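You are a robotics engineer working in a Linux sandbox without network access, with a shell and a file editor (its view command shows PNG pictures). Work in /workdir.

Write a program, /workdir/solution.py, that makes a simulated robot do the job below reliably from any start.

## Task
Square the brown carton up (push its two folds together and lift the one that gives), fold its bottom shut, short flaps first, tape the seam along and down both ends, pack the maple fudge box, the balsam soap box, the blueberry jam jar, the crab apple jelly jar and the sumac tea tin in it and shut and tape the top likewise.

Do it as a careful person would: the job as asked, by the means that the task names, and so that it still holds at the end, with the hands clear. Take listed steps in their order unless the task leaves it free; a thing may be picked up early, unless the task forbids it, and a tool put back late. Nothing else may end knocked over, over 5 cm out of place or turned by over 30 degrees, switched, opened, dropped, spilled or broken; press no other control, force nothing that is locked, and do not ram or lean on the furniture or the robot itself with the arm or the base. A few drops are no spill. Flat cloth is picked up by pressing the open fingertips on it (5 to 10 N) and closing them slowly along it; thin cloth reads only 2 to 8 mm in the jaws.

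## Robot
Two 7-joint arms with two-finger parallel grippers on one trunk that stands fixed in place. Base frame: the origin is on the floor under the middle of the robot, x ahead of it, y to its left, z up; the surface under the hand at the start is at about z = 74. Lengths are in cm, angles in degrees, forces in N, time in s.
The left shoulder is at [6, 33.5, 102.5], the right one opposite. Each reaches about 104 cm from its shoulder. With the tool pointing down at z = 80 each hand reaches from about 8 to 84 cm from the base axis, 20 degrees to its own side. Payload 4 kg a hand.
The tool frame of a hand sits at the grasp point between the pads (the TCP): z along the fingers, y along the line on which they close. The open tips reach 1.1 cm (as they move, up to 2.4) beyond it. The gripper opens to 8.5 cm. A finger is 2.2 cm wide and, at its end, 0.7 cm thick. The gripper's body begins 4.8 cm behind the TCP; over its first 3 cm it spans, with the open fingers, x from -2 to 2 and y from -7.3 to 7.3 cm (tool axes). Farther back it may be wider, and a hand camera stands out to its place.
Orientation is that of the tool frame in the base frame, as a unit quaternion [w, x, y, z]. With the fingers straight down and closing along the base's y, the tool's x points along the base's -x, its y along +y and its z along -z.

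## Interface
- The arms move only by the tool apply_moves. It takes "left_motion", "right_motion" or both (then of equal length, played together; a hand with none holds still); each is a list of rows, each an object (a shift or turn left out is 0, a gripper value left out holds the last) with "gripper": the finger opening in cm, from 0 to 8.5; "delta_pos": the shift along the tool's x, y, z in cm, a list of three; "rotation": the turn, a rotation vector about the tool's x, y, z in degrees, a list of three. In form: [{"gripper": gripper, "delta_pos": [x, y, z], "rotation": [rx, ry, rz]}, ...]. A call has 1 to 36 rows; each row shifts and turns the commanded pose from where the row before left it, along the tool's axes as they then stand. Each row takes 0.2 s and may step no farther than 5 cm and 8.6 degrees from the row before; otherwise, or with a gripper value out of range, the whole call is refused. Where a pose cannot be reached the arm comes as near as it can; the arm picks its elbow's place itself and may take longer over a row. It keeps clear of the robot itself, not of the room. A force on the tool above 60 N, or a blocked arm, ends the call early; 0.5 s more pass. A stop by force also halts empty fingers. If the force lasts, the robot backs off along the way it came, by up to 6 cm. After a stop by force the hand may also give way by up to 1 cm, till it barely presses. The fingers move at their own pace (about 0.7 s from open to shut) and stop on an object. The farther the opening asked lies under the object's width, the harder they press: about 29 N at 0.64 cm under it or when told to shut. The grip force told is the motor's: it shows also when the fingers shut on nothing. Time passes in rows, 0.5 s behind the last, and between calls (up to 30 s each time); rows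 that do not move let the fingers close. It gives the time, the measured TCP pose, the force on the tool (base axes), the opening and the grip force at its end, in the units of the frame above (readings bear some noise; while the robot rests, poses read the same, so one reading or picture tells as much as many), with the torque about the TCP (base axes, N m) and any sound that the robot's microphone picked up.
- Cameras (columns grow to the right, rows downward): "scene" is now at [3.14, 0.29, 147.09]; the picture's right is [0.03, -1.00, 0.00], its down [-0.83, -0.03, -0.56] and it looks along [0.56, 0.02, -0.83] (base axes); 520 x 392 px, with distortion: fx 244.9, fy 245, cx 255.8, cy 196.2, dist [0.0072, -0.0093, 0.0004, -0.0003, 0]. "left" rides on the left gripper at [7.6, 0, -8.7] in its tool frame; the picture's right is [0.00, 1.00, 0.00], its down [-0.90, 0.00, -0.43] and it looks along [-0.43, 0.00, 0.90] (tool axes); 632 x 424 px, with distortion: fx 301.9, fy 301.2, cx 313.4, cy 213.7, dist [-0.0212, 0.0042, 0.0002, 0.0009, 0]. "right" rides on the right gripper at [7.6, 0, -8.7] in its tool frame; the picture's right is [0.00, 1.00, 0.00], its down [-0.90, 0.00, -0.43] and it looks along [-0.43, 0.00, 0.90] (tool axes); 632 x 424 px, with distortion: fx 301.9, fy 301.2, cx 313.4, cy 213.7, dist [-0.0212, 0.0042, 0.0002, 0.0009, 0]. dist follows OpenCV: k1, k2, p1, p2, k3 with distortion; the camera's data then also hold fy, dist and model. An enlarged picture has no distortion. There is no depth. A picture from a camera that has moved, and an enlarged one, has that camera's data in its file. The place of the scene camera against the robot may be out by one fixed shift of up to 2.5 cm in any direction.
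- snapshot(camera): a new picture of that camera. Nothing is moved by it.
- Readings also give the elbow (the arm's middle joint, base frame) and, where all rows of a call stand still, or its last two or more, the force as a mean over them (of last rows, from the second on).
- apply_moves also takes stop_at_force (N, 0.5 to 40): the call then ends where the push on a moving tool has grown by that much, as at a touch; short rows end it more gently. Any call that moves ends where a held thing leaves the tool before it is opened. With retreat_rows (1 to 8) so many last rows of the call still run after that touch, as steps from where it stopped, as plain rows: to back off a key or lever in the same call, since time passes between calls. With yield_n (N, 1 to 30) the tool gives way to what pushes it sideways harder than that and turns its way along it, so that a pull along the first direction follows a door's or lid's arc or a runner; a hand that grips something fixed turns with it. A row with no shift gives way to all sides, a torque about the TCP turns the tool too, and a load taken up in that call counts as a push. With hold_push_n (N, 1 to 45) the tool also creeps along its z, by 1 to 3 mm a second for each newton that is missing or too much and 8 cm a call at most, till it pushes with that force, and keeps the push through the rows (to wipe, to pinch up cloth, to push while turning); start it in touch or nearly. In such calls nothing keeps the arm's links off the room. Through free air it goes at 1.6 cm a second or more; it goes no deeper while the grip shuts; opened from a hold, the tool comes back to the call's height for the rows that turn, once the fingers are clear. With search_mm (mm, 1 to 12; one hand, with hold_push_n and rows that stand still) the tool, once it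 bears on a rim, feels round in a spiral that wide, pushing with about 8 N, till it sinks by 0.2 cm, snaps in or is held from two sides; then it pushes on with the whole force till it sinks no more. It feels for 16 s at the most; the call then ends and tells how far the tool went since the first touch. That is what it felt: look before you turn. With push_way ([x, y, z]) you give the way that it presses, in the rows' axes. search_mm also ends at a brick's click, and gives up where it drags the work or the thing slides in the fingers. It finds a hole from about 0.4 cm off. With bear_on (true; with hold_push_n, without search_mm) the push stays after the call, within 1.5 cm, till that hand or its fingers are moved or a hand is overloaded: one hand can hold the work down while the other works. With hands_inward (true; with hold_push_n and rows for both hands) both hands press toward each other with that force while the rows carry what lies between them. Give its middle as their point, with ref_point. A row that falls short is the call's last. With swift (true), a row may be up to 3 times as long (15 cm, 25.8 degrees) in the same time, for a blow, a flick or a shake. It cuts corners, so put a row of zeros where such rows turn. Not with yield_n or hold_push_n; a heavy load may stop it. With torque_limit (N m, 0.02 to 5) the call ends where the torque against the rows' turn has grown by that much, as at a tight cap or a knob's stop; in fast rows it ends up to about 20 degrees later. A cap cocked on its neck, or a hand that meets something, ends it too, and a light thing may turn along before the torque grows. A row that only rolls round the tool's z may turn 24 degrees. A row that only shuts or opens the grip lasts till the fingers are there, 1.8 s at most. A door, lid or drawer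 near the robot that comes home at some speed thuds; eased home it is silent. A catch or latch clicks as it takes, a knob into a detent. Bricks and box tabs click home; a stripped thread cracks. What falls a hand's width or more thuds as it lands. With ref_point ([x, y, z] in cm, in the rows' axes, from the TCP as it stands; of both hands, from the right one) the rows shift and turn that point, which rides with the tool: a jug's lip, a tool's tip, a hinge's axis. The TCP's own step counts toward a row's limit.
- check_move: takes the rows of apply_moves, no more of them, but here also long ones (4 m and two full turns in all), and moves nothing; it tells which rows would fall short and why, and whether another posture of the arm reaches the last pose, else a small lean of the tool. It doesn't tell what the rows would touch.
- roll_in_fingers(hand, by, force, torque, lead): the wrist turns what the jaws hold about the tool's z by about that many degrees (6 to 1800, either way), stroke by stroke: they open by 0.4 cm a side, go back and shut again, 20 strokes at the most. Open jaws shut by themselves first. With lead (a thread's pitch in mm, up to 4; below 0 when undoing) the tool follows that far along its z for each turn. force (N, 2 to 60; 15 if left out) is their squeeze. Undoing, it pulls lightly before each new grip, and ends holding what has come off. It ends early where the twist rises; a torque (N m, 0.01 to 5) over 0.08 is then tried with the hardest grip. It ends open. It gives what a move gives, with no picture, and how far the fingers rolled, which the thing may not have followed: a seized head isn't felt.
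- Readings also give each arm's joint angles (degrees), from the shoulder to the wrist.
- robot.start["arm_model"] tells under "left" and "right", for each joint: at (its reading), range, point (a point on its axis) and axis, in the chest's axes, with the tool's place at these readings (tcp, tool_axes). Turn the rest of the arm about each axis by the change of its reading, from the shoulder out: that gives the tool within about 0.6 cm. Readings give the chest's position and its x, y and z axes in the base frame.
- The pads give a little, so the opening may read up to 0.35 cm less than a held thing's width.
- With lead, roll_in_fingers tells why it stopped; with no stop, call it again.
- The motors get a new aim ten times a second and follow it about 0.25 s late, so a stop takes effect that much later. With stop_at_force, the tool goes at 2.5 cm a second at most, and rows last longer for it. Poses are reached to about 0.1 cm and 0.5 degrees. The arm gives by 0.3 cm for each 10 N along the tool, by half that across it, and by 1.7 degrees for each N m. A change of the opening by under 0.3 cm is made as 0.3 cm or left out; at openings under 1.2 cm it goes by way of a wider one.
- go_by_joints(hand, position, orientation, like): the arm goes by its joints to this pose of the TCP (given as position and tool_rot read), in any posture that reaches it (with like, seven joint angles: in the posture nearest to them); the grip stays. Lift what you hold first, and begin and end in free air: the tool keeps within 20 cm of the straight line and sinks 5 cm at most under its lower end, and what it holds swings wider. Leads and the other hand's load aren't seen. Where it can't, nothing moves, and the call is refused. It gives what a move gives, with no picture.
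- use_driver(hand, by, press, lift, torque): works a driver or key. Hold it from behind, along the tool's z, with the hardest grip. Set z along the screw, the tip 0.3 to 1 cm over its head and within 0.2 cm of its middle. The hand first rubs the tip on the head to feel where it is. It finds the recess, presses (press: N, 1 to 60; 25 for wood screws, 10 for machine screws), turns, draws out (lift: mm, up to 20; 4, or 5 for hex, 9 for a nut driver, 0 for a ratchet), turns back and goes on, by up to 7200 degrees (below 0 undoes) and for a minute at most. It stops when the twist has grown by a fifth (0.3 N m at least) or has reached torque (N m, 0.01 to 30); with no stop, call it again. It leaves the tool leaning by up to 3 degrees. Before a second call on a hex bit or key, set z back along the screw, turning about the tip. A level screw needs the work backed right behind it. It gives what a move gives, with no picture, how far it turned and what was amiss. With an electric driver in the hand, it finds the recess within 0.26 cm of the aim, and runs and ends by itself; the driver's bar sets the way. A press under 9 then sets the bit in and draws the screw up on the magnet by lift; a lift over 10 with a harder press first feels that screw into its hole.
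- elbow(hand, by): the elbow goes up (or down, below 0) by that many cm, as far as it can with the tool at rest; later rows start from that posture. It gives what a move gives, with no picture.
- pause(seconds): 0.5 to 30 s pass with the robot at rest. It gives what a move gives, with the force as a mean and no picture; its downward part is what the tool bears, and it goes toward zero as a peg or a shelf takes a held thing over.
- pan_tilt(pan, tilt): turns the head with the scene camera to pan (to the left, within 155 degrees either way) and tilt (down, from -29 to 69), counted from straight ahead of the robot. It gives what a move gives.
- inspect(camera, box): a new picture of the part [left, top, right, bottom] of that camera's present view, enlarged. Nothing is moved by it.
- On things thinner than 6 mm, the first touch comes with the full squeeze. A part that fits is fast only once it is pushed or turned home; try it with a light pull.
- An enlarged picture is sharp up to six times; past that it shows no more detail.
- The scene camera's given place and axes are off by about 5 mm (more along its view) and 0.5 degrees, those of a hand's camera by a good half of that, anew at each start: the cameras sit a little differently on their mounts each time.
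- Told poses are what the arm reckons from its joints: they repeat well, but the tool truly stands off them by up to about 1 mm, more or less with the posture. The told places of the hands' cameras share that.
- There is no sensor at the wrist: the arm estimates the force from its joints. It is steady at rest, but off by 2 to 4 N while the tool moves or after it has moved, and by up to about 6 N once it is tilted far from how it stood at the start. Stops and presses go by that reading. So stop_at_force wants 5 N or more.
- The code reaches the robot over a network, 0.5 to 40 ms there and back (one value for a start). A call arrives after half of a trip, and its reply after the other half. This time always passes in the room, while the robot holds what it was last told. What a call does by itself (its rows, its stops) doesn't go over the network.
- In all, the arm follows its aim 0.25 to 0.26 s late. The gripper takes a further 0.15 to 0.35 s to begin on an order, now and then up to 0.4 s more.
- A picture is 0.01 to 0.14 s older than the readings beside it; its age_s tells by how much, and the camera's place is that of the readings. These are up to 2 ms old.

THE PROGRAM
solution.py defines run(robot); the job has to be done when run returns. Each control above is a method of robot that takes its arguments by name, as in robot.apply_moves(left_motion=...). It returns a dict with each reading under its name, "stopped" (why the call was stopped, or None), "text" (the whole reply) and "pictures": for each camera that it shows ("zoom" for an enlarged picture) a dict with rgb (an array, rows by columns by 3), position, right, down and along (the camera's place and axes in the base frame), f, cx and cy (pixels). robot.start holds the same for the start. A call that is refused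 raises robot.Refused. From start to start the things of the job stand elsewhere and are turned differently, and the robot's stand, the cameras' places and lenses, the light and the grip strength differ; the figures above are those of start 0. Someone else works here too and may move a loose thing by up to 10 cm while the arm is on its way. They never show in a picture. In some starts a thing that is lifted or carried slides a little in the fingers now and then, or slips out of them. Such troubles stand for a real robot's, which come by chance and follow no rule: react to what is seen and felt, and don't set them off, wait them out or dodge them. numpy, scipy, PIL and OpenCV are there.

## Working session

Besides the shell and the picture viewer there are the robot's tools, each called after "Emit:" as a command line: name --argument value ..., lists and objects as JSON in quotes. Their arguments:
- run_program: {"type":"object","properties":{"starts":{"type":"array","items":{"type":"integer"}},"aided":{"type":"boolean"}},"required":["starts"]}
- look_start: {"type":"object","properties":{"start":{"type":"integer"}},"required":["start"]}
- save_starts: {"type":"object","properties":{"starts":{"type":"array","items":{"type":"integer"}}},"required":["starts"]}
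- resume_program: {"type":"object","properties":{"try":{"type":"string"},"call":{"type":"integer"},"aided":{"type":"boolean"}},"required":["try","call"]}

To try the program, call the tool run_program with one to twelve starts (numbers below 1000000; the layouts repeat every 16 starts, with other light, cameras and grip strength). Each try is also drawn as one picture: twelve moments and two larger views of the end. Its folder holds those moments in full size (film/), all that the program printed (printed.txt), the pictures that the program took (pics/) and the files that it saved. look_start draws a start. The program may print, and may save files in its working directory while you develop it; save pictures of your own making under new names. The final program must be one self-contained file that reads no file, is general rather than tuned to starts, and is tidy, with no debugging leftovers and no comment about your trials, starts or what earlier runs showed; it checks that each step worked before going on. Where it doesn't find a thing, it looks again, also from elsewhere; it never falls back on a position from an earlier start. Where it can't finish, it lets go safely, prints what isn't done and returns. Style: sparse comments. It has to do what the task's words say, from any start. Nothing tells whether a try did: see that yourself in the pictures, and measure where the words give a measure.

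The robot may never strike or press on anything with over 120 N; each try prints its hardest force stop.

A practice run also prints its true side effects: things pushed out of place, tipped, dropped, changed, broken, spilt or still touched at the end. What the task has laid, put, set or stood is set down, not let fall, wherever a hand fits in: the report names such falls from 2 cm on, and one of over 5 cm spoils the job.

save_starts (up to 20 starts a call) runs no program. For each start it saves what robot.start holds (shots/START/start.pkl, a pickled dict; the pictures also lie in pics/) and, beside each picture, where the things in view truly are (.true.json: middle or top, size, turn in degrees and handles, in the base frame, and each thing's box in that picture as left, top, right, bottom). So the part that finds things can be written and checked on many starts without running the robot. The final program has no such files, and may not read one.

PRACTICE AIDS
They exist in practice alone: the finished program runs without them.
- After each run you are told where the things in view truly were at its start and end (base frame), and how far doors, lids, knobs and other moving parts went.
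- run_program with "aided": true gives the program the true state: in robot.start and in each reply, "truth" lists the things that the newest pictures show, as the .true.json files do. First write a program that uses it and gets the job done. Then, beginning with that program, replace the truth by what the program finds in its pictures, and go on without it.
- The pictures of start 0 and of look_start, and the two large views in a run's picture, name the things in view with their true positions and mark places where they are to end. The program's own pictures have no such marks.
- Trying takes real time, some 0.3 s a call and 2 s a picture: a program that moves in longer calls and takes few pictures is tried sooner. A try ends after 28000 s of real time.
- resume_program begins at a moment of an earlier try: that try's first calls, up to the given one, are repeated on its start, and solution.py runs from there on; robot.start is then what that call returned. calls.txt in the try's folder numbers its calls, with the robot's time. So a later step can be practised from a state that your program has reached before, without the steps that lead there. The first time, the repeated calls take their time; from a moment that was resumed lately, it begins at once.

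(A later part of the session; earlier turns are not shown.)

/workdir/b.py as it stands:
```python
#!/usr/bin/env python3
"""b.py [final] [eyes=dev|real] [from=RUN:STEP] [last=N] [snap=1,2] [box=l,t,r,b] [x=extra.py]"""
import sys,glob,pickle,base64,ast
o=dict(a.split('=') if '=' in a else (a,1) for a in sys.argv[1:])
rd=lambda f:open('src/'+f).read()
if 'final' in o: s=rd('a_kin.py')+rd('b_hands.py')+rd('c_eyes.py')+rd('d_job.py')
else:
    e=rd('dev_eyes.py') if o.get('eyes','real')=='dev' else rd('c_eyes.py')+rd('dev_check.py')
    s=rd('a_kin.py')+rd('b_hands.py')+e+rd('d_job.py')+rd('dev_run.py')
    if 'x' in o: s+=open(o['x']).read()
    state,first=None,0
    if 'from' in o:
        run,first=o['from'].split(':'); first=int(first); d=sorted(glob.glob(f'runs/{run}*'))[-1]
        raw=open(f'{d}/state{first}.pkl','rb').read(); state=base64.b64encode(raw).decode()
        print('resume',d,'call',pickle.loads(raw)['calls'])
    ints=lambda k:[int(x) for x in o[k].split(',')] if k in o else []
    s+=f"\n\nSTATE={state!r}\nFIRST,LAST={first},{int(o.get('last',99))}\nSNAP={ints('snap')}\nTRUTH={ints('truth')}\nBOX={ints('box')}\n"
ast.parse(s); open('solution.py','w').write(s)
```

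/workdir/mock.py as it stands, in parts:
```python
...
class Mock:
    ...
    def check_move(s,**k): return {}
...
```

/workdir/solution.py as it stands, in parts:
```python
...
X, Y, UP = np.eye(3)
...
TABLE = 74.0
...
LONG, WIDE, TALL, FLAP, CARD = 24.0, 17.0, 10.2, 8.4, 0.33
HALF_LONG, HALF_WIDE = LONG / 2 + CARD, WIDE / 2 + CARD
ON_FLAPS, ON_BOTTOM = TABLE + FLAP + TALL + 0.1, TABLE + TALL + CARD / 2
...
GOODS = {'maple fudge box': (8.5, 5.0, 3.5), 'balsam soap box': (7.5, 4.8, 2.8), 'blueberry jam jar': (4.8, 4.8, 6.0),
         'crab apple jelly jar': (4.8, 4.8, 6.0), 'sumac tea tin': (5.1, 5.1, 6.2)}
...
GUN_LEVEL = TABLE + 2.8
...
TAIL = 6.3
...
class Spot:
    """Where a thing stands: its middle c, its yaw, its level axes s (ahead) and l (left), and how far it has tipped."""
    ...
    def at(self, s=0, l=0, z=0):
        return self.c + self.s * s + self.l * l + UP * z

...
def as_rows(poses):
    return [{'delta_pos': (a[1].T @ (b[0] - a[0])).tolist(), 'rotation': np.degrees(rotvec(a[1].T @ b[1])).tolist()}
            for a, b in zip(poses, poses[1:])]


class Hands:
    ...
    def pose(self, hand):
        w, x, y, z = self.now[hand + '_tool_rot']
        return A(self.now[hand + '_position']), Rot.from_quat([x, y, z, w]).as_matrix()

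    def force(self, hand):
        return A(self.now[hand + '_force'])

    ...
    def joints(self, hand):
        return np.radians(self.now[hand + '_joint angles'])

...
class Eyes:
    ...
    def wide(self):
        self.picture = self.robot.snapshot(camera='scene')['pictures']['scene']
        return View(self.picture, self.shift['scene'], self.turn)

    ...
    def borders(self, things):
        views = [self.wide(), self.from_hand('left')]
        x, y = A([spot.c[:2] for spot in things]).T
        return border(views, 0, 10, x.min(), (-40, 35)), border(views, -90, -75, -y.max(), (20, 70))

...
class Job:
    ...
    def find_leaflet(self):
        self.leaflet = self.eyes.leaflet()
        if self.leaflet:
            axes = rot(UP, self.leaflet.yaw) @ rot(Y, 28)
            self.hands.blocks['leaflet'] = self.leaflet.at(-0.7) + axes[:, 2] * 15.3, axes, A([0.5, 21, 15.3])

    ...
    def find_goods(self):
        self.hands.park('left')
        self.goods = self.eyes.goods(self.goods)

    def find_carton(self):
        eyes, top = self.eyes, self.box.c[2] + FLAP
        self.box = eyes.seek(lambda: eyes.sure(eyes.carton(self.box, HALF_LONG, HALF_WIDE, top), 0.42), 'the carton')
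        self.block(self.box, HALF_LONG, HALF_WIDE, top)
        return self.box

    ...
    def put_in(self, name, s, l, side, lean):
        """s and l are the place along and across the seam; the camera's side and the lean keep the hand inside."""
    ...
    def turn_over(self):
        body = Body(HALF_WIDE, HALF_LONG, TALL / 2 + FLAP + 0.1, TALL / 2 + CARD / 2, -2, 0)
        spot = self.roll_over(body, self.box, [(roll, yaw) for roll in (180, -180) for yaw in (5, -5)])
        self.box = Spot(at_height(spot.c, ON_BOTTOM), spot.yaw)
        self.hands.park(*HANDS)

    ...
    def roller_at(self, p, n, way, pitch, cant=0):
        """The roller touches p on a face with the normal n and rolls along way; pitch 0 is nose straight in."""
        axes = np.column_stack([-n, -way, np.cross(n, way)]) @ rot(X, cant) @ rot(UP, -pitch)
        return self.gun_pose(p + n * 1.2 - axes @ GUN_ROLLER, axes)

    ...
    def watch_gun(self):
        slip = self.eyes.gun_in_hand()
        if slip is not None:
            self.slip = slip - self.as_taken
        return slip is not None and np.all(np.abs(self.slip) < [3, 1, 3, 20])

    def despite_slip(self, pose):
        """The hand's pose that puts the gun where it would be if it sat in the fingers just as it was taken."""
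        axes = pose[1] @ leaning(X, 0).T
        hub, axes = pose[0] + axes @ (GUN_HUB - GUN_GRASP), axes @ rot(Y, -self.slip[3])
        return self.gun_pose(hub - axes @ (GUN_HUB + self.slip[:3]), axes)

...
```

Emit:
run_program --starts '[201,149,169]'

```text
start 201: the program ran to its end; ended at 1077 s after 488 calls; force stops 0; side effects: none; picture: runs/100_start201/film.png
truly, at the start (base frame, cm): brown carton middle [45.2, -6.0, 74.2], turned -97.0 degrees; maple fudge box middle [39.0, 21.6, 75.7], turned -175.0 degrees; brown carton inside top [40.7, -5.4, 82.8], turned -97.0 degrees; balsam soap box middle [46.8, 12.6, 75.4], turned -97.0 degrees; blueberry jam jar middle [25.6, 8.4, 77.0], turned 78.0 degrees; crab apple jelly jar middle [28.0, 23.1, 77.0], turned -141.0 degrees; sumac tea tin middle [58.6, 10.9, 77.1], turned -121.0 degrees; brown carton back top flap middle [52.5, -23.9, 75.2], turned to 0.0 degrees (shut 90.0, open 0.0); brown carton back wall middle [43.2, -22.8, 75.2], turned to 178.0 degrees (shut 90.0, open 0.0); carton leaflet middle [71.6, -18.0, 87.3], turned -106.0 degrees; brown carton back bottom flap middle [33.9, -21.7, 75.2], turned to 0.0 degrees (shut 90.0, open 0.0); brown carton front top flap middle [54.5, -7.1, 74.2], turned to 0.0 degrees (shut 90.0, open 0.0); brown carton left top flap middle [54.5, -3.5, 74.9], turned to 0.0 degrees (shut 90.0, open 0.0); brown carton left wall middle [45.6, -2.5, 74.9], turned to 2.0 degrees (shut 90.0, open 0.0); red tape gun middle [38.1, -42.1, 76.9], turned 8.0 degrees; brown carton front bottom flap middle [35.8, -4.9, 74.2], turned to 0.0 degrees (shut 90.0, open 0.0)
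truly, at the end (base frame, cm): brown carton middle [36.7, 4.5, 79.2], turned 30.0 degrees; maple fudge box middle [35.3, -6.5, 76.5], turned -150.0 degrees; balsam soap box middle [48.2, 1.0, 76.1], turned -150.0 degrees; blueberry jam jar middle [42.5, -2.3, 77.3], turned 49.0 degrees; crab apple jelly jar middle [43.4, -7.9, 77.3], turned 70.0 degrees; sumac tea tin middle [38.1, 1.3, 77.4], turned 61.0 degrees; red tape gun middle [37.8, -44.3, 76.9], turned 6.0 degrees; brown carton left top flap middle [34.5, -6.7, 83.9], turned to 89.9 degrees (shut 90.0, open 0.0); brown carton left wall middle [30.9, -9.0, 79.2], turned to 87.7 degrees (shut 90.0, open 0.0); brown carton back wall middle [46.0, -10.1, 79.2], turned to 92.3 degrees (shut 90.0, open 0.0); brown carton back top flap middle [43.8, -6.4, 84.3], turned to 90.1 degrees (shut 90.0, open 0.0)
truly, parts that move: brown carton back top flap turns from 90 (shut) to 0 (open) degrees: 0 at the start, -0.4 to 90.3 on the way, 90.1 at the end; brown carton back wall turns from 90 (shut) to 0 (open) degrees: 178 at the start, 89.5 to 178 on the way, 92.3 at the end; brown carton back bottom flap turns from 90 (shut) to 0 (open) degrees: 0 at the start, -0.1 to 90.3 on the way, 90 at the end; brown carton front top flap turns from 90 (shut) to 0 (open) degrees: 0 at the start, -0.3 to 90.3 on the way, 90.2 at the end; brown carton left top flap turns from 90 (shut) to 0 (open) degrees: 0 at the start, 0 to 130.7 on the way, 89.9 at the end; brown carton left wall turns from 90 (shut) to 0 (open) degrees: 2 at the start, 2 to 90.5 on the way, 87.7 at the end; brown carton front bottom flap turns from 90 (shut) to 0 (open) degrees: 0 at the start, -3.3 to 90.3 on the way, 90 at the end; brown carton left bottom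 flap turns from 90 (shut) to 0 (open) degrees: 0 at the start, 0 to 135.5 on the way, 89.7 at the end
The carton is packed and taped.

start 149: the program ran to its end; ended at 904 s after 408 calls; force stops 0; side effects: none; picture: runs/100_start149/film.png
truly, at the start (base frame, cm): brown carton middle [41.7, -10.0, 74.2], turned -83.0 degrees; maple fudge box middle [57.3, 29.1, 75.7], turned 145.0 degrees; brown carton inside top [37.3, -10.5, 82.8], turned -83.0 degrees; balsam soap box middle [64.9, -1.4, 75.4], turned -159.0 degrees; blueberry jam jar middle [41.0, 12.5, 77.0], turned 54.0 degrees; crab apple jelly jar middle [36.1, 25.8, 77.0], turned -113.0 degrees; sumac tea tin middle [57.5, 17.0, 77.1], turned -21.0 degrees; brown carton back wall middle [43.7, -26.9, 75.2], turned to 178.0 degrees (shut 90.0, open 0.0); brown carton back bottom flap middle [34.4, -27.9, 75.2], turned to 0.0 degrees (shut 90.0, open 0.0); brown carton back top flap middle [53.0, -25.8, 75.2], turned to 0.0 degrees (shut 90.0, open 0.0); brown carton left wall middle [41.3, -6.5, 74.9], turned to 2.0 degrees (shut 90.0, open 0.0); brown carton front bottom flap middle [32.4, -11.1, 74.2], turned to 0.0 degrees (shut 90.0, open 0.0); brown carton left bottom flap middle [32.4, -7.5, 74.9], turned to 0.0 degrees (shut 90.0, open 0.0); brown carton front top flap middle [51.1, -8.9, 74.2], turned to 0.0 degrees (shut 90.0, open 0.0); brown carton left top flap middle [50.3, -5.5, 74.9], turned to 0.0 degrees (shut 90.0, open 0.0)
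truly, at the end (base frame, cm): brown carton middle [46.7, -2.0, 79.2], turned 18.0 degrees; maple fudge box middle [43.3, -12.0, 76.5], turned -163.0 degrees; balsam soap box middle [56.7, -7.9, 76.1], turned -163.0 degrees; blueberry jam jar middle [50.5, -9.7, 77.3], turned 132.0 degrees; crab apple jelly jar middle [50.5, -15.3, 77.3], turned 115.0 degrees; sumac tea tin middle [47.4, -5.5, 77.4], turned 86.0 degrees; red tape gun middle [57.3, -47.9, 76.9], turned -12.0 degrees; brown carton left top flap middle [42.2, -12.5, 83.9], turned to 89.9 degrees (shut 90.0, open 0.0); brown carton left wall middle [38.1, -13.9, 79.2], turned to 87.7 degrees (shut 90.0, open 0.0); brown carton back top flap middle [51.4, -14.2, 84.3], turned to 90.1 degrees (shut 90.0, open 0.0); brown carton back wall middle [52.7, -18.3, 79.2], turned to 92.3 degrees (shut 90.0, open 0.0); brown carton left bottom flap middle [42.2, -12.5, 74.5], turned to 89.7 degrees (shut 90.0, open 0.0)
truly, parts that move: brown carton back wall turns from 90 (shut) to 0 (open) degrees: 178 at the start, 89.5 to 178 on the way, 92.3 at the end; brown carton back bottom flap turns from 90 (shut) to 0 (open) degrees: 0 at the start, -0.4 to 90.3 on the way, 90 at the end; brown carton back top flap turns from 90 (shut) to 0 (open) degrees: 0 at the start, -0.7 to 90.3 on the way, 90.1 at the end; brown carton left wall turns from 90 (shut) to 0 (open) degrees: 2 at the start, 2 to 90.5 on the way, 87.7 at the end; brown carton front bottom flap turns from 90 (shut) to 0 (open) degrees: 0 at the start, -2.1 to 90.3 on the way, 90 at the end; brown carton left bottom flap turns from 90 (shut) to 0 (open) degrees: 0 at the start, 0 to 133.8 on the way, 89.7 at the end; brown carton front top flap turns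 from 90 (shut) to 0 (open) degrees: 0 at the start, -0.6 to 90.3 on the way, 90.2 at the end; brown carton left top flap turns from 90 (shut) to 0 (open) degrees: 0 at the start, 0 to 130 on the way, 89.9 at the end
The carton is packed and taped.

start 169: the program ran to its end; ended at 1201 s after 555 calls; force stops 0; side effects: none; picture: runs/100_start169/film.png
truly, at the start (base frame, cm): brown carton middle [45.2, -6.0, 74.2], turned -97.0 degrees; maple fudge box middle [39.0, 21.6, 75.7], turned -175.0 degrees; brown carton inside top [40.7, -5.4, 82.8], turned -97.0 degrees; balsam soap box middle [46.8, 12.6, 75.4], turned -97.0 degrees; blueberry jam jar middle [25.6, 8.4, 77.0], turned 78.0 degrees; crab apple jelly jar middle [28.0, 23.1, 77.0], turned -141.0 degrees; sumac tea tin middle [58.6, 10.9, 77.1], turned -121.0 degrees; brown carton back wall middle [43.2, -22.8, 75.2], turned to 178.0 degrees (shut 90.0, open 0.0); brown carton left wall middle [45.6, -2.5, 74.9], turned to 2.0 degrees (shut 90.0, open 0.0); brown carton back bottom flap middle [33.9, -21.7, 75.2], turned to 0.0 degrees (shut 90.0, open 0.0); brown carton back top flap middle [52.5, -23.9, 75.2], turned to 0.0 degrees (shut 90.0, open 0.0); brown carton front bottom flap middle [35.8, -4.9, 74.2], turned to 0.0 degrees (shut 90.0, open 0.0); brown carton front top flap middle [54.5, -7.1, 74.2], turned to 0.0 degrees (shut 90.0, open 0.0); brown carton left bottom flap middle [36.6, -1.4, 74.9], turned to 0.0 degrees (shut 90.0, open 0.0); brown carton left top flap middle [54.5, -3.5, 74.9], turned to 0.0 degrees (shut 90.0, open 0.0); carton leaflet middle [71.6, -18.0, 87.3], turned -106.0 degrees
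truly, at the end (base frame, cm): brown carton middle [36.4, 4.6, 79.2], turned 31.0 degrees; maple fudge box middle [35.3, -6.1, 76.5], turned -149.0 degrees; balsam soap box middle [47.9, 1.3, 76.1], turned -150.0 degrees; blueberry jam jar middle [42.2, -2.0, 77.3], turned 51.0 degrees; crab apple jelly jar middle [43.2, -7.7, 77.3], turned -51.0 degrees; sumac tea tin middle [37.6, 1.6, 77.4], turned 60.0 degrees; red tape gun middle [37.5, -44.3, 76.9], turned 7.0 degrees; brown carton left top flap middle [34.4, -6.6, 83.9], turned to 89.8 degrees (shut 90.0, open 0.0); brown carton left wall middle [30.8, -8.9, 79.2], turned to 87.7 degrees (shut 90.0, open 0.0); brown carton back wall middle [46.0, -9.9, 79.2], turned to 92.3 degrees (shut 90.0, open 0.0); brown carton back top flap middle [43.7, -6.2, 84.3], turned to 89.9 degrees (shut 90.0, open 0.0)
truly, parts that move: brown carton back wall turns from 90 (shut) to 0 (open) degrees: 178 at the start, 90.3 to 178 on the way, 92.3 at the end; brown carton left wall turns from 90 (shut) to 0 (open) degrees: 2 at the start, 2 to 89.7 on the way, 87.7 at the end; brown carton back bottom flap turns from 90 (shut) to 0 (open) degrees: 0 at the start, -0.1 to 90.3 on the way, 90 at the end; brown carton back top flap turns from 90 (shut) to 0 (open) degrees: 0 at the start, -0.3 to 90.3 on the way, 89.9 at the end; brown carton front bottom flap turns from 90 (shut) to 0 (open) degrees: 0 at the start, -3.3 to 90.3 on the way, 90 at the end; brown carton front top flap turns from 90 (shut) to 0 (open) degrees: 0 at the start, -0.4 to 90.3 on the way, 90.1 at the end; brown carton left bottom flap turns from 90 (shut) to 0 (open) degrees: 0 at the start, 0 to 135.3 on the way, 89.7 at the end; brown carton left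 top flap turns from 90 (shut) to 0 (open) degrees: 0 at the start, 0 to 130.7 on the way, 89.8 at the end
Once more: the right arm falls short.
The carton is packed and taped.
```

```bash
cd /workdir && cp solution.py final_100.py; rm -rf src_100; cp -r src src_100; python3 - <<'E'
L=[l.split() for l in open('runs/100_start169/calls.txt') if l[0].isdigit()]
t=0;out=[]
for l in L:
    n,T,k=int(l[0]),float(l[1]),l[3]
    out.append((n,'%d%s%s'%(n,k[0].upper() if k[0]!='a' else ':','%.1f'%(T-t) if k[0]=='a' else '')));t=T
c=[n for n,s in out if s.endswith('C')]
print(c)
for k in c: print(' '.join(s for n,s in out if k-28<=n<=k+24)); print()
E
grep -n "class\|def " src/dev_check.py
```

```text
[184, 185, 186, 187, 435, 436, 437, 438, 439, 513]
156:3.3 157:1.5 158S 159:4.9 160:3.9 161S 162:3.0 163S 164:1.9 165:0.7 166:0.7 167:0.7 168:0.7 169:0.7 170:0.7 171:0.8 172:0.7 173:0.7 174:2.9 175:3.6 176S 177:2.9 178:1.3 179:1.5 180:3.4 181:2.2 182S 183:6.5 184C 185C 186C 187C 188:4.1 189S 190:1.4 191:0.8 192:0.7 193:0.7 194:0.7 195:0.7 196:0.7 197:0.7 198:0.7 199:2.7 200:3.1 201:3.1 202S 203:3.9 204S 205:1.5 206:4.1 207:1.7 208:2.0

157:1.5 158S 159:4.9 160:3.9 161S 162:3.0 163S 164:1.9 165:0.7 166:0.7 167:0.7 168:0.7 169:0.7 170:0.7 171:0.8 172:0.7 173:0.7 174:2.9 175:3.6 176S 177:2.9 178:1.3 179:1.5 180:3.4 181:2.2 182S 183:6.5 184C 185C 186C 187C 188:4.1 189S 190:1.4 191:0.8 192:0.7 193:0.7 194:0.7 195:0.7 196:0.7 197:0.7 198:0.7 199:2.7 200:3.1 201:3.1 202S 203:3.9 204S 205:1.5 206:4.1 207:1.7 208:2.0 209:1.3

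158S 159:4.9 160:3.9 161S 162:3.0 163S 164:1.9 165:0.7 166:0.7 167:0.7 168:0.7 169:0.7 170:0.7 171:0.8 172:0.7 173:0.7 174:2.9 175:3.6 176S 177:2.9 178:1.3 179:1.5 180:3.4 181:2.2 182S 183:6.5 184C 185C 186C 187C 188:4.1 189S 190:1.4 191:0.8 192:0.7 193:0.7 194:0.7 195:0.7 196:0.7 197:0.7 198:0.7 199:2.7 200:3.1 201:3.1 202S 203:3.9 204S 205:1.5 206:4.1 207:1.7 208:2.0 209:1.3 210G

159:4.9 160:3.9 161S 162:3.0 163S 164:1.9 165:0.7 166:0.7 167:0.7 168:0.7 169:0.7 170:0.7 171:0.8 172:0.7 173:0.7 174:2.9 175:3.6 176S 177:2.9 178:1.3 179:1.5 180:3.4 181:2.2 182S 183:6.5 184C 185C 186C 187C 188:4.1 189S 190:1.4 191:0.8 192:0.7 193:0.7 194:0.7 195:0.7 196:0.7 197:0.7 198:0.7 199:2.7 200:3.1 201:3.1 202S 203:3.9 204S 205:1.5 206:4.1 207:1.7 208:2.0 209:1.3 210G 211G

407:0.9 408:1.4 409:0.7 410:0.7 411:0.7 412:0.7 413:3.2 414:3.1 415S 416:3.9 417S 418:1.5 419:0.7 420:1.4 421:0.8 422:0.7 423:0.7 424:0.7 425:3.1 426:3.2 427S 428:3.2 429:1.4 430:1.3 431:3.6 432:2.4 433S 434:6.3 435C 436C 437C 438C 439C 440:2.4 441:2.6 442:4.0 443S 444:3.7 445S 446:1.5 447:3.3 448:1.3 449:0.7 450:1.9 451:1.4 452:1.4 453S 454:3.3 455S 456:1.4 457S 458I 459I

408:1.4 409:0.7 410:0.7 411:0.7 412:0.7 413:3.2 414:3.1 415S 416:3.9 417S 418:1.5 419:0.7 420:1.4 421:0.8 422:0.7 423:0.7 424:0.7 425:3.1 426:3.2 427S 428:3.2 429:1.4 430:1.3 431:3.6 432:2.4 433S 434:6.3 435C 436C 437C 438C 439C 440:2.4 441:2.6 442:4.0 443S 444:3.7 445S 446:1.5 447:3.3 448:1.3 449:0.7 450:1.9 451:1.4 452:1.4 453S 454:3.3 455S 456:1.4 457S 458I 459I 460:2.4

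409:0.7 410:0.7 411:0.7 412:0.7 413:3.2 414:3.1 415S 416:3.9 417S 418:1.5 419:0.7 420:1.4 421:0.8 422:0.7 423:0.7 424:0.7 425:3.1 426:3.2 427S 428:3.2 429:1.4 430:1.3 431:3.6 432:2.4 433S 434:6.3 435C 436C 437C 438C 439C 440:2.4 441:2.6 442:4.0 443S 444:3.7 445S 446:1.5 447:3.3 448:1.3 449:0.7 450:1.9 451:1.4 452:1.4 453S 454:3.3 455S 456:1.4 457S 458I 459I 460:2.4 461:2.5

410:0.7 411:0.7 412:0.7 413:3.2 414:3.1 415S 416:3.9 417S 418:1.5 419:0.7 420:1.4 421:0.8 422:0.7 423:0.7 424:0.7 425:3.1 426:3.2 427S 428:3.2 429:1.4 430:1.3 431:3.6 432:2.4 433S 434:6.3 435C 436C 437C 438C 439C 440:2.4 441:2.6 442:4.0 443S 444:3.7 445S 446:1.5 447:3.3 448:1.3 449:0.7 450:1.9 451:1.4 452:1.4 453S 454:3.3 455S 456:1.4 457S 458I 459I 460:2.4 461:2.5 462G

411:0.7 412:0.7 413:3.2 414:3.1 415S 416:3.9 417S 418:1.5 419:0.7 420:1.4 421:0.8 422:0.7 423:0.7 424:0.7 425:3.1 426:3.2 427S 428:3.2 429:1.4 430:1.3 431:3.6 432:2.4 433S 434:6.3 435C 436C 437C 438C 439C 440:2.4 441:2.6 442:4.0 443S 444:3.7 445S 446:1.5 447:3.3 448:1.3 449:0.7 450:1.9 451:1.4 452:1.4 453S 454:3.3 455S 456:1.4 457S 458I 459I 460:2.4 461:2.5 462G 463G

485:1.5 486S 487:3.1 488G 489G 490S 491:2.0 492:3.3 493:1.7 494S 495:4.0 496:3.9 497S 498:3.8 499S 500:1.7 501:0.8 502:0.8 503:0.7 504:1.5 505:0.7 506:0.6 507:3.2 508:3.1 509S 510:3.1 511S 512:6.0 513C 514:5.1 515S 516:1.4 517:0.7 518:0.7 519:0.7 520:0.7 521:0.7 522:0.7 523:0.7 524:2.7 525:3.6 526:3.1 527S 528:3.8 529S 530:1.3 531:3.8 532:1.3 533:1.9 534:1.3 535G 536G 537S

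3:def tspot(n, z=TABLE):
29:def fit(*a, **k):
34:def report(what, n, found, z=TABLE):
42:def checked(method, thing):
45:    def call(self, *a, **k):
53:    def tell(self, r, a):
```

```bash
cd /workdir && cat final_100.py > solution.py && cat >> solution.py <<'E'


def run(robot):
    np.set_printoptions(precision=1, suppress=True)
    job = Job(robot); hands = job.hands
    box = Spot([40.9, -2.8, ON_BOTTOM], 31)
    s, top = box.s, box.at(z=CARD / 2); near = top - s * HALF_LONG
    job.as_taken = np.zeros(4); job.watch_gun()
    print('slip', job.slip, hands.pose('right')[0], np.degrees(hands.joints('right')))
    for cant in (0, 5, -5, 10, -10):
        def on_near(depth, below, pitch):
            return job.roller_at(near + s * depth - UP * below, -s, -UP, pitch, cant)
        for pitch in (12, 20, 28, 36):
            w = [on_near(-2.2, -0.6, 50), on_near(-2.2, -0.6, pitch), on_near(-2.2, 1.5, pitch), on_near(-.6, TAIL, pitch), on_near(-2.2, TAIL, pitch + 8)]
            r = robot.check_move(right_motion=as_rows([hands.aim['right']] + [job.despite_slip(p) for p in w]))
            print(cant, pitch, [str(v)[:110] for k, v in r.items() if 'fall short' in k])
E
```

```text
(no output)
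```

Emit:
resume_program --try "100_start169" --call 434

```text
start 169: the program ran to its end; ended at 996 s after 21 calls; force stops 0; side effects: gift carton front top is still touched; gift tape gun is still touched; picture: runs/101_start169/film.png
truly, at the start (base frame, cm): brown carton middle [45.2, -6.0, 74.2], turned -97.0 degrees; maple fudge box middle [39.0, 21.6, 75.7], turned -175.0 degrees; brown carton inside top [40.7, -5.4, 82.8], turned -97.0 degrees; balsam soap box middle [46.8, 12.6, 75.4], turned -97.0 degrees; blueberry jam jar middle [25.6, 8.4, 77.0], turned 78.0 degrees; crab apple jelly jar middle [28.0, 23.1, 77.0], turned -141.0 degrees; sumac tea tin middle [58.6, 10.9, 77.1], turned -121.0 degrees; brown carton back wall middle [43.2, -22.8, 75.2], turned to 178.0 degrees (shut 90.0, open 0.0); brown carton left wall middle [45.6, -2.5, 74.9], turned to 2.0 degrees (shut 90.0, open 0.0); brown carton back bottom flap middle [33.9, -21.7, 75.2], turned to 0.0 degrees (shut 90.0, open 0.0); brown carton back top flap middle [52.5, -23.9, 75.2], turned to 0.0 degrees (shut 90.0, open 0.0); brown carton front bottom flap middle [35.8, -4.9, 74.2], turned to 0.0 degrees (shut 90.0, open 0.0); brown carton front top flap middle [54.5, -7.1, 74.2], turned to 0.0 degrees (shut 90.0, open 0.0); brown carton left bottom flap middle [36.6, -1.4, 74.9], turned to 0.0 degrees (shut 90.0, open 0.0); brown carton left top flap middle [54.5, -3.5, 74.9], turned to 0.0 degrees (shut 90.0, open 0.0); carton leaflet middle [71.6, -18.0, 87.3], turned -106.0 degrees
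truly, at the end (base frame, cm): brown carton middle [36.4, 4.7, 79.2], turned 31.0 degrees; maple fudge box middle [35.2, -6.1, 76.5], turned -149.0 degrees; brown carton inside top [40.9, -2.8, 74.8], turned 31.0 degrees; balsam soap box middle [47.9, 1.3, 76.1], turned -150.0 degrees; sumac tea tin middle [37.5, 1.6, 77.4], turned 60.0 degrees; brown carton front top flap middle [38.7, 1.0, 84.3], turned to 90.3 degrees (shut 90.0, open 0.0); red tape gun middle [27.4, -10.8, 99.9], turned 31.0 degrees; brown carton left top flap middle [34.4, -6.5, 83.9], turned to 90.0 degrees (shut 90.0, open 0.0); brown carton back top flap middle [43.7, -6.2, 84.3], turned to 90.2 degrees (shut 90.0, open 0.0); brown carton front bottom flap middle [38.7, 1.0, 74.2], turned to 90.0 degrees (shut 90.0, open 0.0); brown carton left wall middle [30.8, -8.9, 79.2], turned to 87.7 degrees (shut 90.0, open 0.0); brown carton left bottom flap middle [34.4, -6.5, 74.5], turned to 89.7 degrees (shut 90.0, open 0.0); brown carton back bottom flap middle [43.7, -6.2, 74.2], turned to 90.0 degrees (shut 90.0, open 0.0); brown carton back wall middle [45.9, -9.9, 79.2], turned to 92.3 degrees (shut 90.0, open 0.0); carton leaflet middle [71.6, -18.0, 87.3], turned -106.0 degrees
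truly, parts that move: brown carton back wall turns from 90 (shut) to 0 (open) degrees: 178 at the start, 90.3 to 178 on the way, 92.3 at the end; brown carton left wall turns from 90 (shut) to 0 (open) degrees: 2 at the start, 2 to 89.7 on the way, 87.7 at the end; brown carton back bottom flap turns from 90 (shut) to 0 (open) degrees: 0 at the start, -0.1 to 90.3 on the way, 90 at the end; brown carton back top flap turns from 90 (shut) to 0 (open) degrees: 0 at the start, -0.3 to 90.3 on the way, 90.2 at the end; brown carton front bottom flap turns from 90 (shut) to 0 (open) degrees: 0 at the start, -3.3 to 90.3 on the way, 90 at the end; brown carton front top flap turns from 90 (shut) to 0 (open) degrees: 0 at the start, -0.4 to 90.3 on the way, 90.3 at the end; brown carton left bottom flap turns from 90 (shut) to 0 (open) degrees: 0 at the start, 0 to 135.3 on the way, 89.7 at the end; brown carton left top flap turns from 90 (shut) to 0 (open) degrees: 0 at the start, 0 to 130.7 on the way, 90 at the end
1.8  0.  -3.5 26.7] [ 23.6 -12.5 103.7] [-61.5  28.7 -61.4 133.7 -43.9  63.6 -10.4]
0 12 ['row 2, 3, 4, 5 (row 2: joint 4 at its end (1 is at the shoulder); short by 12.2 cm and 35.0 degrees; no clear ']
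0 20 ['row 2, 3, 4, 5 (row 2: joint 4 at its end (1 is at the shoulder); short by 9.6 cm and 27.0 degrees; no clear p']
0 28 ['row 2, 3, 4, 5 (row 2: joint 4 at its end (1 is at the shoulder); short by 6.9 cm and 20.0 degrees; no clear p']
0 36 ['row 2, 3, 4, 5 (row 2: joint 4 at its end (1 is at the shoulder); short by 4.4 cm and 13.0 degrees; no clear p']
5 12 ['row 2, 3, 4, 5 (row 2: joint 4 at its end (1 is at the shoulder); short by 11.2 cm and 32.0 degrees; no clear ']
5 20 ['row 2, 3, 4, 5 (row 2: joint 4 at its end (1 is at the shoulder); short by 8.5 cm and 24.0 degrees; no clear p']
5 28 ['row 2, 3, 4, 5 (row 2: joint 4 at its end (1 is at the shoulder); short by 5.9 cm and 17.0 degrees; no clear p']
5 36 ['row 2, 3, 4, 5 (row 2: joint 4 at its end (1 is at the shoulder); short by 3.2 cm and 9.0 degrees; no clear po']
-5 12 ['row 2, 3, 4, 5 (row 2: joint 4 at its end (1 is at the shoulder); short by 13.1 cm and 38.0 degrees; no clear ']
-5 20 ['row 2, 3, 4, 5 (row 2: joint 4 at its end (1 is at the shoulder); short by 10.4 cm and 30.0 degrees; no clear ']
-5 28 ['row 2, 3, 4, 5 (row 2: joint 4 at its end (1 is at the shoulder); short by 7.7 cm and 22.0 degrees; no clear p']
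-5 36 ['row 2, 3, 4, 5 (row 2: joint 4 at its end (1 is at the shoulder); short by 5.0 cm and 14.0 degrees; no clear p']
10 12 ['row 2, 3, 4, 5 (row 2: joint 4 at its end (1 is at the shoulder); short by 9.5 cm and 28.0 degrees; no clear p']
10 20 ['row 2, 3, 4, 5 (row 2: joint 4 at its end (1 is at the shoulder); short by 6.9 cm and 20.0 degrees; no clear p']
10 28 ['row 2, 3, 4 (row 2: joint 4 at its end (1 is at the shoulder); short by 4.1 cm and 12.0 degrees; another postu']
10 36 ['row 2, 3 (row 2: joint 4 at its end (1 is at the shoulder); short by 1.5 cm and 4.0 degrees; another posture o']
-10 12 ['row 1, 2, 3, 4, 5 (row 1: joint 4 at its end (1 is at the shoulder); short by 0.8 cm and 1.0 degrees; no clear']
-10 20 ['row 1, 2, 3, 4, 5 (row 1: joint 4 at its end (1 is at the shoulder); short by 0.8 cm and 1.0 degrees; no clear']
-10 28 ['row 1, 2, 3, 4, 5 (row 1: joint 4 at its end (1 is at the shoulder); short by 0.8 cm and 1.0 degrees; no clear']
-10 36 ['row 1, 2, 3, 4, 5 (row 1: joint 4 at its end (1 is at the shoulder); short by 0.8 cm and 1.0 degrees; no clear']
```

```bash
cd /workdir; cat > x_roll.py <<'E'


def run(robot):
    np.set_printoptions(precision=1, suppress=True)
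    job = Job(robot); hands = job.hands
    job.eyes.pan = -5; job.eyes.wide(); job.find_leaflet()
    job.box = Spot([41.2, -2.8, ON_FLAPS], 31); job.middle = Spot([44.5, -11, TABLE], 0)
    real = hands.move
    def told(**k):
        r = real(**k)
        print(r, hands.pose('left')[0], hands.force('left'), hands.force('right'), (hands.now['stopped'] or '')[:50], hands.now.get('heard') or '')
        return r
    def move(**k):
        if k.get('laden'):
            del hands.travel, job.expect, job.best, job.find_resting
            hands.move = told
            return False
        return True
    hands.move, hands.travel, job.expect = move, lambda *a, **k: None, lambda *a: None
    job.best, job.find_resting = lambda o: o[-1], lambda *a: (job.box, 0)
    job.turn_over()
    print(job.box.c, job.box.yaw)
E
cat final_100.py x_roll.py > solution.py
```

```text
(no output)
```

Emit:
resume_program --try "098_start201" --call 254

```text
start 201: the program ran to its end; ended at 575 s after 14 calls; force stops 0; side effects: none; picture: runs/102_start201/film.png
truly, at the start (base frame, cm): brown carton middle [45.2, -6.0, 74.2], turned -97.0 degrees; maple fudge box middle [39.0, 21.6, 75.7], turned -175.0 degrees; brown carton inside top [40.7, -5.4, 82.8], turned -97.0 degrees; balsam soap box middle [46.8, 12.6, 75.4], turned -97.0 degrees; blueberry jam jar middle [25.6, 8.4, 77.0], turned 78.0 degrees; crab apple jelly jar middle [28.0, 23.1, 77.0], turned -141.0 degrees; sumac tea tin middle [58.6, 10.9, 77.1], turned -121.0 degrees; brown carton back top flap middle [52.5, -23.9, 75.2], turned to 0.0 degrees (shut 90.0, open 0.0); brown carton back wall middle [43.2, -22.8, 75.2], turned to 178.0 degrees (shut 90.0, open 0.0); carton leaflet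 middle [71.6, -18.0, 87.3], turned -106.0 degrees; brown carton back bottom flap middle [33.9, -21.7, 75.2], turned to 0.0 degrees (shut 90.0, open 0.0); brown carton front top flap middle [54.5, -7.1, 74.2], turned to 0.0 degrees (shut 90.0, open 0.0); brown carton left top flap middle [54.5, -3.5, 74.9], turned to 0.0 degrees (shut 90.0, open 0.0); brown carton left wall middle [45.6, -2.5, 74.9], turned to 2.0 degrees (shut 90.0, open 0.0); red tape gun middle [38.1, -42.1, 76.9], turned 8.0 degrees; brown carton front bottom flap middle [35.8, -4.9, 74.2], turned to 0.0 degrees (shut 90.0, open 0.0)
truly, at the end (base frame, cm): brown carton middle [43.7, -2.3, 79.2], turned 1.0 degrees; maple fudge box middle [39.0, 21.6, 75.7], turned -175.0 degrees; brown carton inside top [43.8, -11.0, 74.8], turned 1.0 degrees; balsam soap box middle [52.0, 24.1, 75.4], turned -101.0 degrees; blueberry jam jar middle [24.9, 12.0, 77.0], turned 79.0 degrees; crab apple jelly jar middle [28.0, 23.1, 77.0], turned -141.0 degrees; sumac tea tin middle [61.0, 16.0, 77.1], turned -120.0 degrees; red tape gun middle [37.9, -42.0, 76.9], turned 8.0 degrees; brown carton back top flap middle [44.5, -19.6, 88.6], turned to 1.0 degrees (shut 90.0, open 0.0); brown carton back wall middle [44.5, -19.7, 79.2], turned to 92.3 degrees (shut 90.0, open 0.0); brown carton left top flap middle [31.9, -11.1, 88.2], turned to 0.0 degrees (shut 90.0, open 0.0); brown carton left wall middle [31.9, -11.1, 79.2], turned to 87.7 degrees (shut 90.0, open 0.0); brown carton back bottom flap middle [44.4, -15.4, 74.2], turned to 90.1 degrees (shut 90.0, open 0.0); brown carton right top flap middle [56.3, -10.9, 88.2], turned to -0.0 degrees (shut 90.0, open 0.0); brown carton left bottom flap middle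 [36.2, -10.9, 74.6], turned to 89.9 degrees (shut 90.0, open 0.0)
truly, parts that move: brown carton back top flap turns from 90 (shut) to 0 (open) degrees: 0 at the start, 0 to 1 on the way, 1 at the end; brown carton back wall turns from 90 (shut) to 0 (open) degrees: 178 at the start, 92.3 to 178 on the way, 92.3 at the end; brown carton back bottom flap turns from 90 (shut) to 0 (open) degrees: 0 at the start, 0 to 90.1 on the way, 90.1 at the end; brown carton front top flap turns from 90 (shut) to 0 (open) degrees: 0 at the start, 0 to 0.2 on the way, 0.2 at the end; brown carton left top flap turns from 90 (shut) to 0 (open) degrees: 0 at the start, 0 to 0 on the way, 0 at the end; brown carton left wall turns from 90 (shut) to 0 (open) degrees: 2 at the start, 2 to 87.7 on the way, 87.7 at the end; brown carton front bottom flap turns from 90 (shut) to 0 (open) degrees: 0 at the start, 0 to 90.2 on the way, 90.2 at the end; brown carton left bottom flap turns from 90 (shut) to 0 (open) degrees: 89.9 at the start, 89.9 to 89.9 on the way, 89.9 at the end
True [47.4 -0.9 89.7] [0.7 8.1 2.2] [ 0.1 -9.6 -1.6]  
True [45.2 -0.5 82.4] [-1.4 10.3  4.5] [ 4.5 -7.4  4.6]  
True [45.6  1.9 82.3] [ 1.4 -4.2  2.2] [ 1.2  2.2 -0.9]  
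True [45.9  6.  86.3] [ 0.7 -1.5  0.7] [ 0.6  3.9 -1.5]  
Once more: the carton slipped from the hands.
True [46.3  9.3 98.3] [ 0.2 -4.5  2.1] [ 0.4  3.7 -1.8]  
True [46.3  9.3 98.3] [-0.1 -4.5  1.1] [ 0.5  1.9 -1.8]  
True [ 34.  45. 103.] [ 1.  -0.8  1.5] [-0.8  2.  -1.7]  
[ 43.9 -10.   84.4] 0.964161952570024
```

```bash
cd /workdir; cat > x_fetch.py <<'E'


def run(robot):
    np.set_printoptions(precision=1, suppress=True)
    job = Job(robot); hands, eyes = job.hands, job.eyes
    eyes.pan = -5; eyes.wide()
    true = job.box = Spot([49.0, -10.3, ON_BOTTOM], 19)
    for _ in range(2):
        eyes.shift['scene'] = eyes.shift['scene'] + true.c - job.find_carton().c
    job.find_leaflet()
    job.flat = Spot([42.7, -18.4, TABLE], 7); job.gun = Spot([58, -48.1, GUN_LEVEL], -11)
    job.work, job.middle = Spot([48.5, -9.5, TABLE], 20), Spot([48.5, -11, TABLE], 0)
    names = list(GOODS)
    job.packed = {n: Spot([x, y, TABLE], 19) for n, (x, y) in zip(names, [(42.7, -12.2), (56.5, -7.6), (50.4, -9.7), (50.4, -15.2)])}
    job.borders = eyes.borders([job.flat, Spot([36, 26, TABLE], 0)]); job.edge = job.borders[0].at(l=-12)[0]
    job.goods = names[4:]
    job.find_goods()
    real = eyes.good
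    def good(*a):
        g = real(*a); print('seen', g and (g.c, round(g.yaw), g.tipped)); return g
    eyes.good = good
    for _ in range(4):
        job.put_in(names[4], -1.0, 5.4, -90, 22)
        if names[4] in job.packed:
            break
        job.find_goods()
    print(names[4] in job.packed)
E
cat final_100.py x_fetch.py > solution.py
```

```text
(no output)
```

Emit:
resume_program --try "098_start149" --call 331

```text
start 149: the program ran to its end; ended at 843 s after 51 calls; force stops 0; side effects: none; picture: runs/103_start149/film.png
truly, at the start (base frame, cm): brown carton middle [41.7, -10.0, 74.2], turned -83.0 degrees; maple fudge box middle [57.3, 29.1, 75.7], turned 145.0 degrees; brown carton inside top [37.3, -10.5, 82.8], turned -83.0 degrees; balsam soap box middle [64.9, -1.4, 75.4], turned -159.0 degrees; blueberry jam jar middle [41.0, 12.5, 77.0], turned 54.0 degrees; crab apple jelly jar middle [36.1, 25.8, 77.0], turned -113.0 degrees; sumac tea tin middle [57.5, 17.0, 77.1], turned -21.0 degrees; brown carton back wall middle [43.7, -26.9, 75.2], turned to 178.0 degrees (shut 90.0, open 0.0); brown carton back bottom flap middle [34.4, -27.9, 75.2], turned to 0.0 degrees (shut 90.0, open 0.0); brown carton back top flap middle [53.0, -25.8, 75.2], turned to 0.0 degrees (shut 90.0, open 0.0); brown carton left wall middle [41.3, -6.5, 74.9], turned to 2.0 degrees (shut 90.0, open 0.0); brown carton front bottom flap middle [32.4, -11.1, 74.2], turned to 0.0 degrees (shut 90.0, open 0.0); brown carton left bottom flap middle [32.4, -7.5, 74.9], turned to 0.0 degrees (shut 90.0, open 0.0); brown carton front top flap middle [51.1, -8.9, 74.2], turned to 0.0 degrees (shut 90.0, open 0.0); brown carton left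 top flap middle [50.3, -5.5, 74.9], turned to 0.0 degrees (shut 90.0, open 0.0)
truly, at the end (base frame, cm): brown carton middle [46.2, -2.1, 79.2], turned 19.0 degrees; maple fudge box middle [42.7, -12.2, 76.5], turned -162.0 degrees; brown carton inside top [49.0, -10.3, 74.8], turned 19.0 degrees; balsam soap box middle [56.5, -7.6, 76.1], turned -162.0 degrees; blueberry jam jar middle [50.4, -9.7, 77.4], turned 132.0 degrees; crab apple jelly jar middle [50.4, -15.2, 77.4], turned 116.0 degrees; sumac tea tin middle [46.3, -5.4, 77.6], turned 113.0 degrees; brown carton left top flap middle [37.9, -14.2, 88.2], turned to 0.0 degrees (shut 90.0, open 0.0); brown carton back top flap middle [52.5, -18.3, 88.6], turned to -0.1 degrees (shut 90.0, open 0.0); red tape gun middle [58.0, -48.1, 76.9], turned -11.0 degrees; brown carton left wall middle [37.9, -14.2, 79.2], turned to 87.7 degrees (shut 90.0, open 0.0); brown carton back wall middle [52.5, -18.3, 79.2], turned to 92.3 degrees (shut 90.0, open 0.0); brown carton left bottom flap middle [41.9, -12.6, 74.5], turned to 89.8 degrees (shut 90.0, open 0.0)
truly, parts that move: brown carton back wall turns from 90 (shut) to 0 (open) degrees: 178 at the start, 90 to 178 on the way, 92.3 at the end; brown carton back bottom flap turns from 90 (shut) to 0 (open) degrees: 0 at the start, 0 to 90.3 on the way, 90 at the end; brown carton back top flap turns from 90 (shut) to 0 (open) degrees: 0 at the start, -0.7 to 2 on the way, -0.1 at the end; brown carton left wall turns from 90 (shut) to 0 (open) degrees: 2 at the start, 2 to 90 on the way, 87.7 at the end; brown carton front bottom flap turns from 90 (shut) to 0 (open) degrees: 0 at the start, -2.9 to 90.3 on the way, 90.1 at the end; brown carton left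 bottom flap turns from 90 (shut) to 0 (open) degrees: 0 at the start, 0 to 132.9 on the way, 89.8 at the end; brown carton front top flap turns from 90 (shut) to 0 (open) degrees: 0 at the start, 0 to 2.4 on the way, 0.8 at the end; brown carton left top flap turns from 90 (shut) to 0 (open) degrees: 0 at the start, 0 to 0 on the way, 0 at the end
seen (array([71.6, 15.9, 74. ]), -3, 90)
seen (array([56.7, 32. , 74. ]), 133, 90)
seen (array([56.4, 31.8, 74. ]), 133, 90)
seen (array([60. , 28.2, 74. ]), 133, 0)
True
```

```bash
cd /workdir && ./b.py final && cmp solution.py final_100.py
```

```text
(no output)
```

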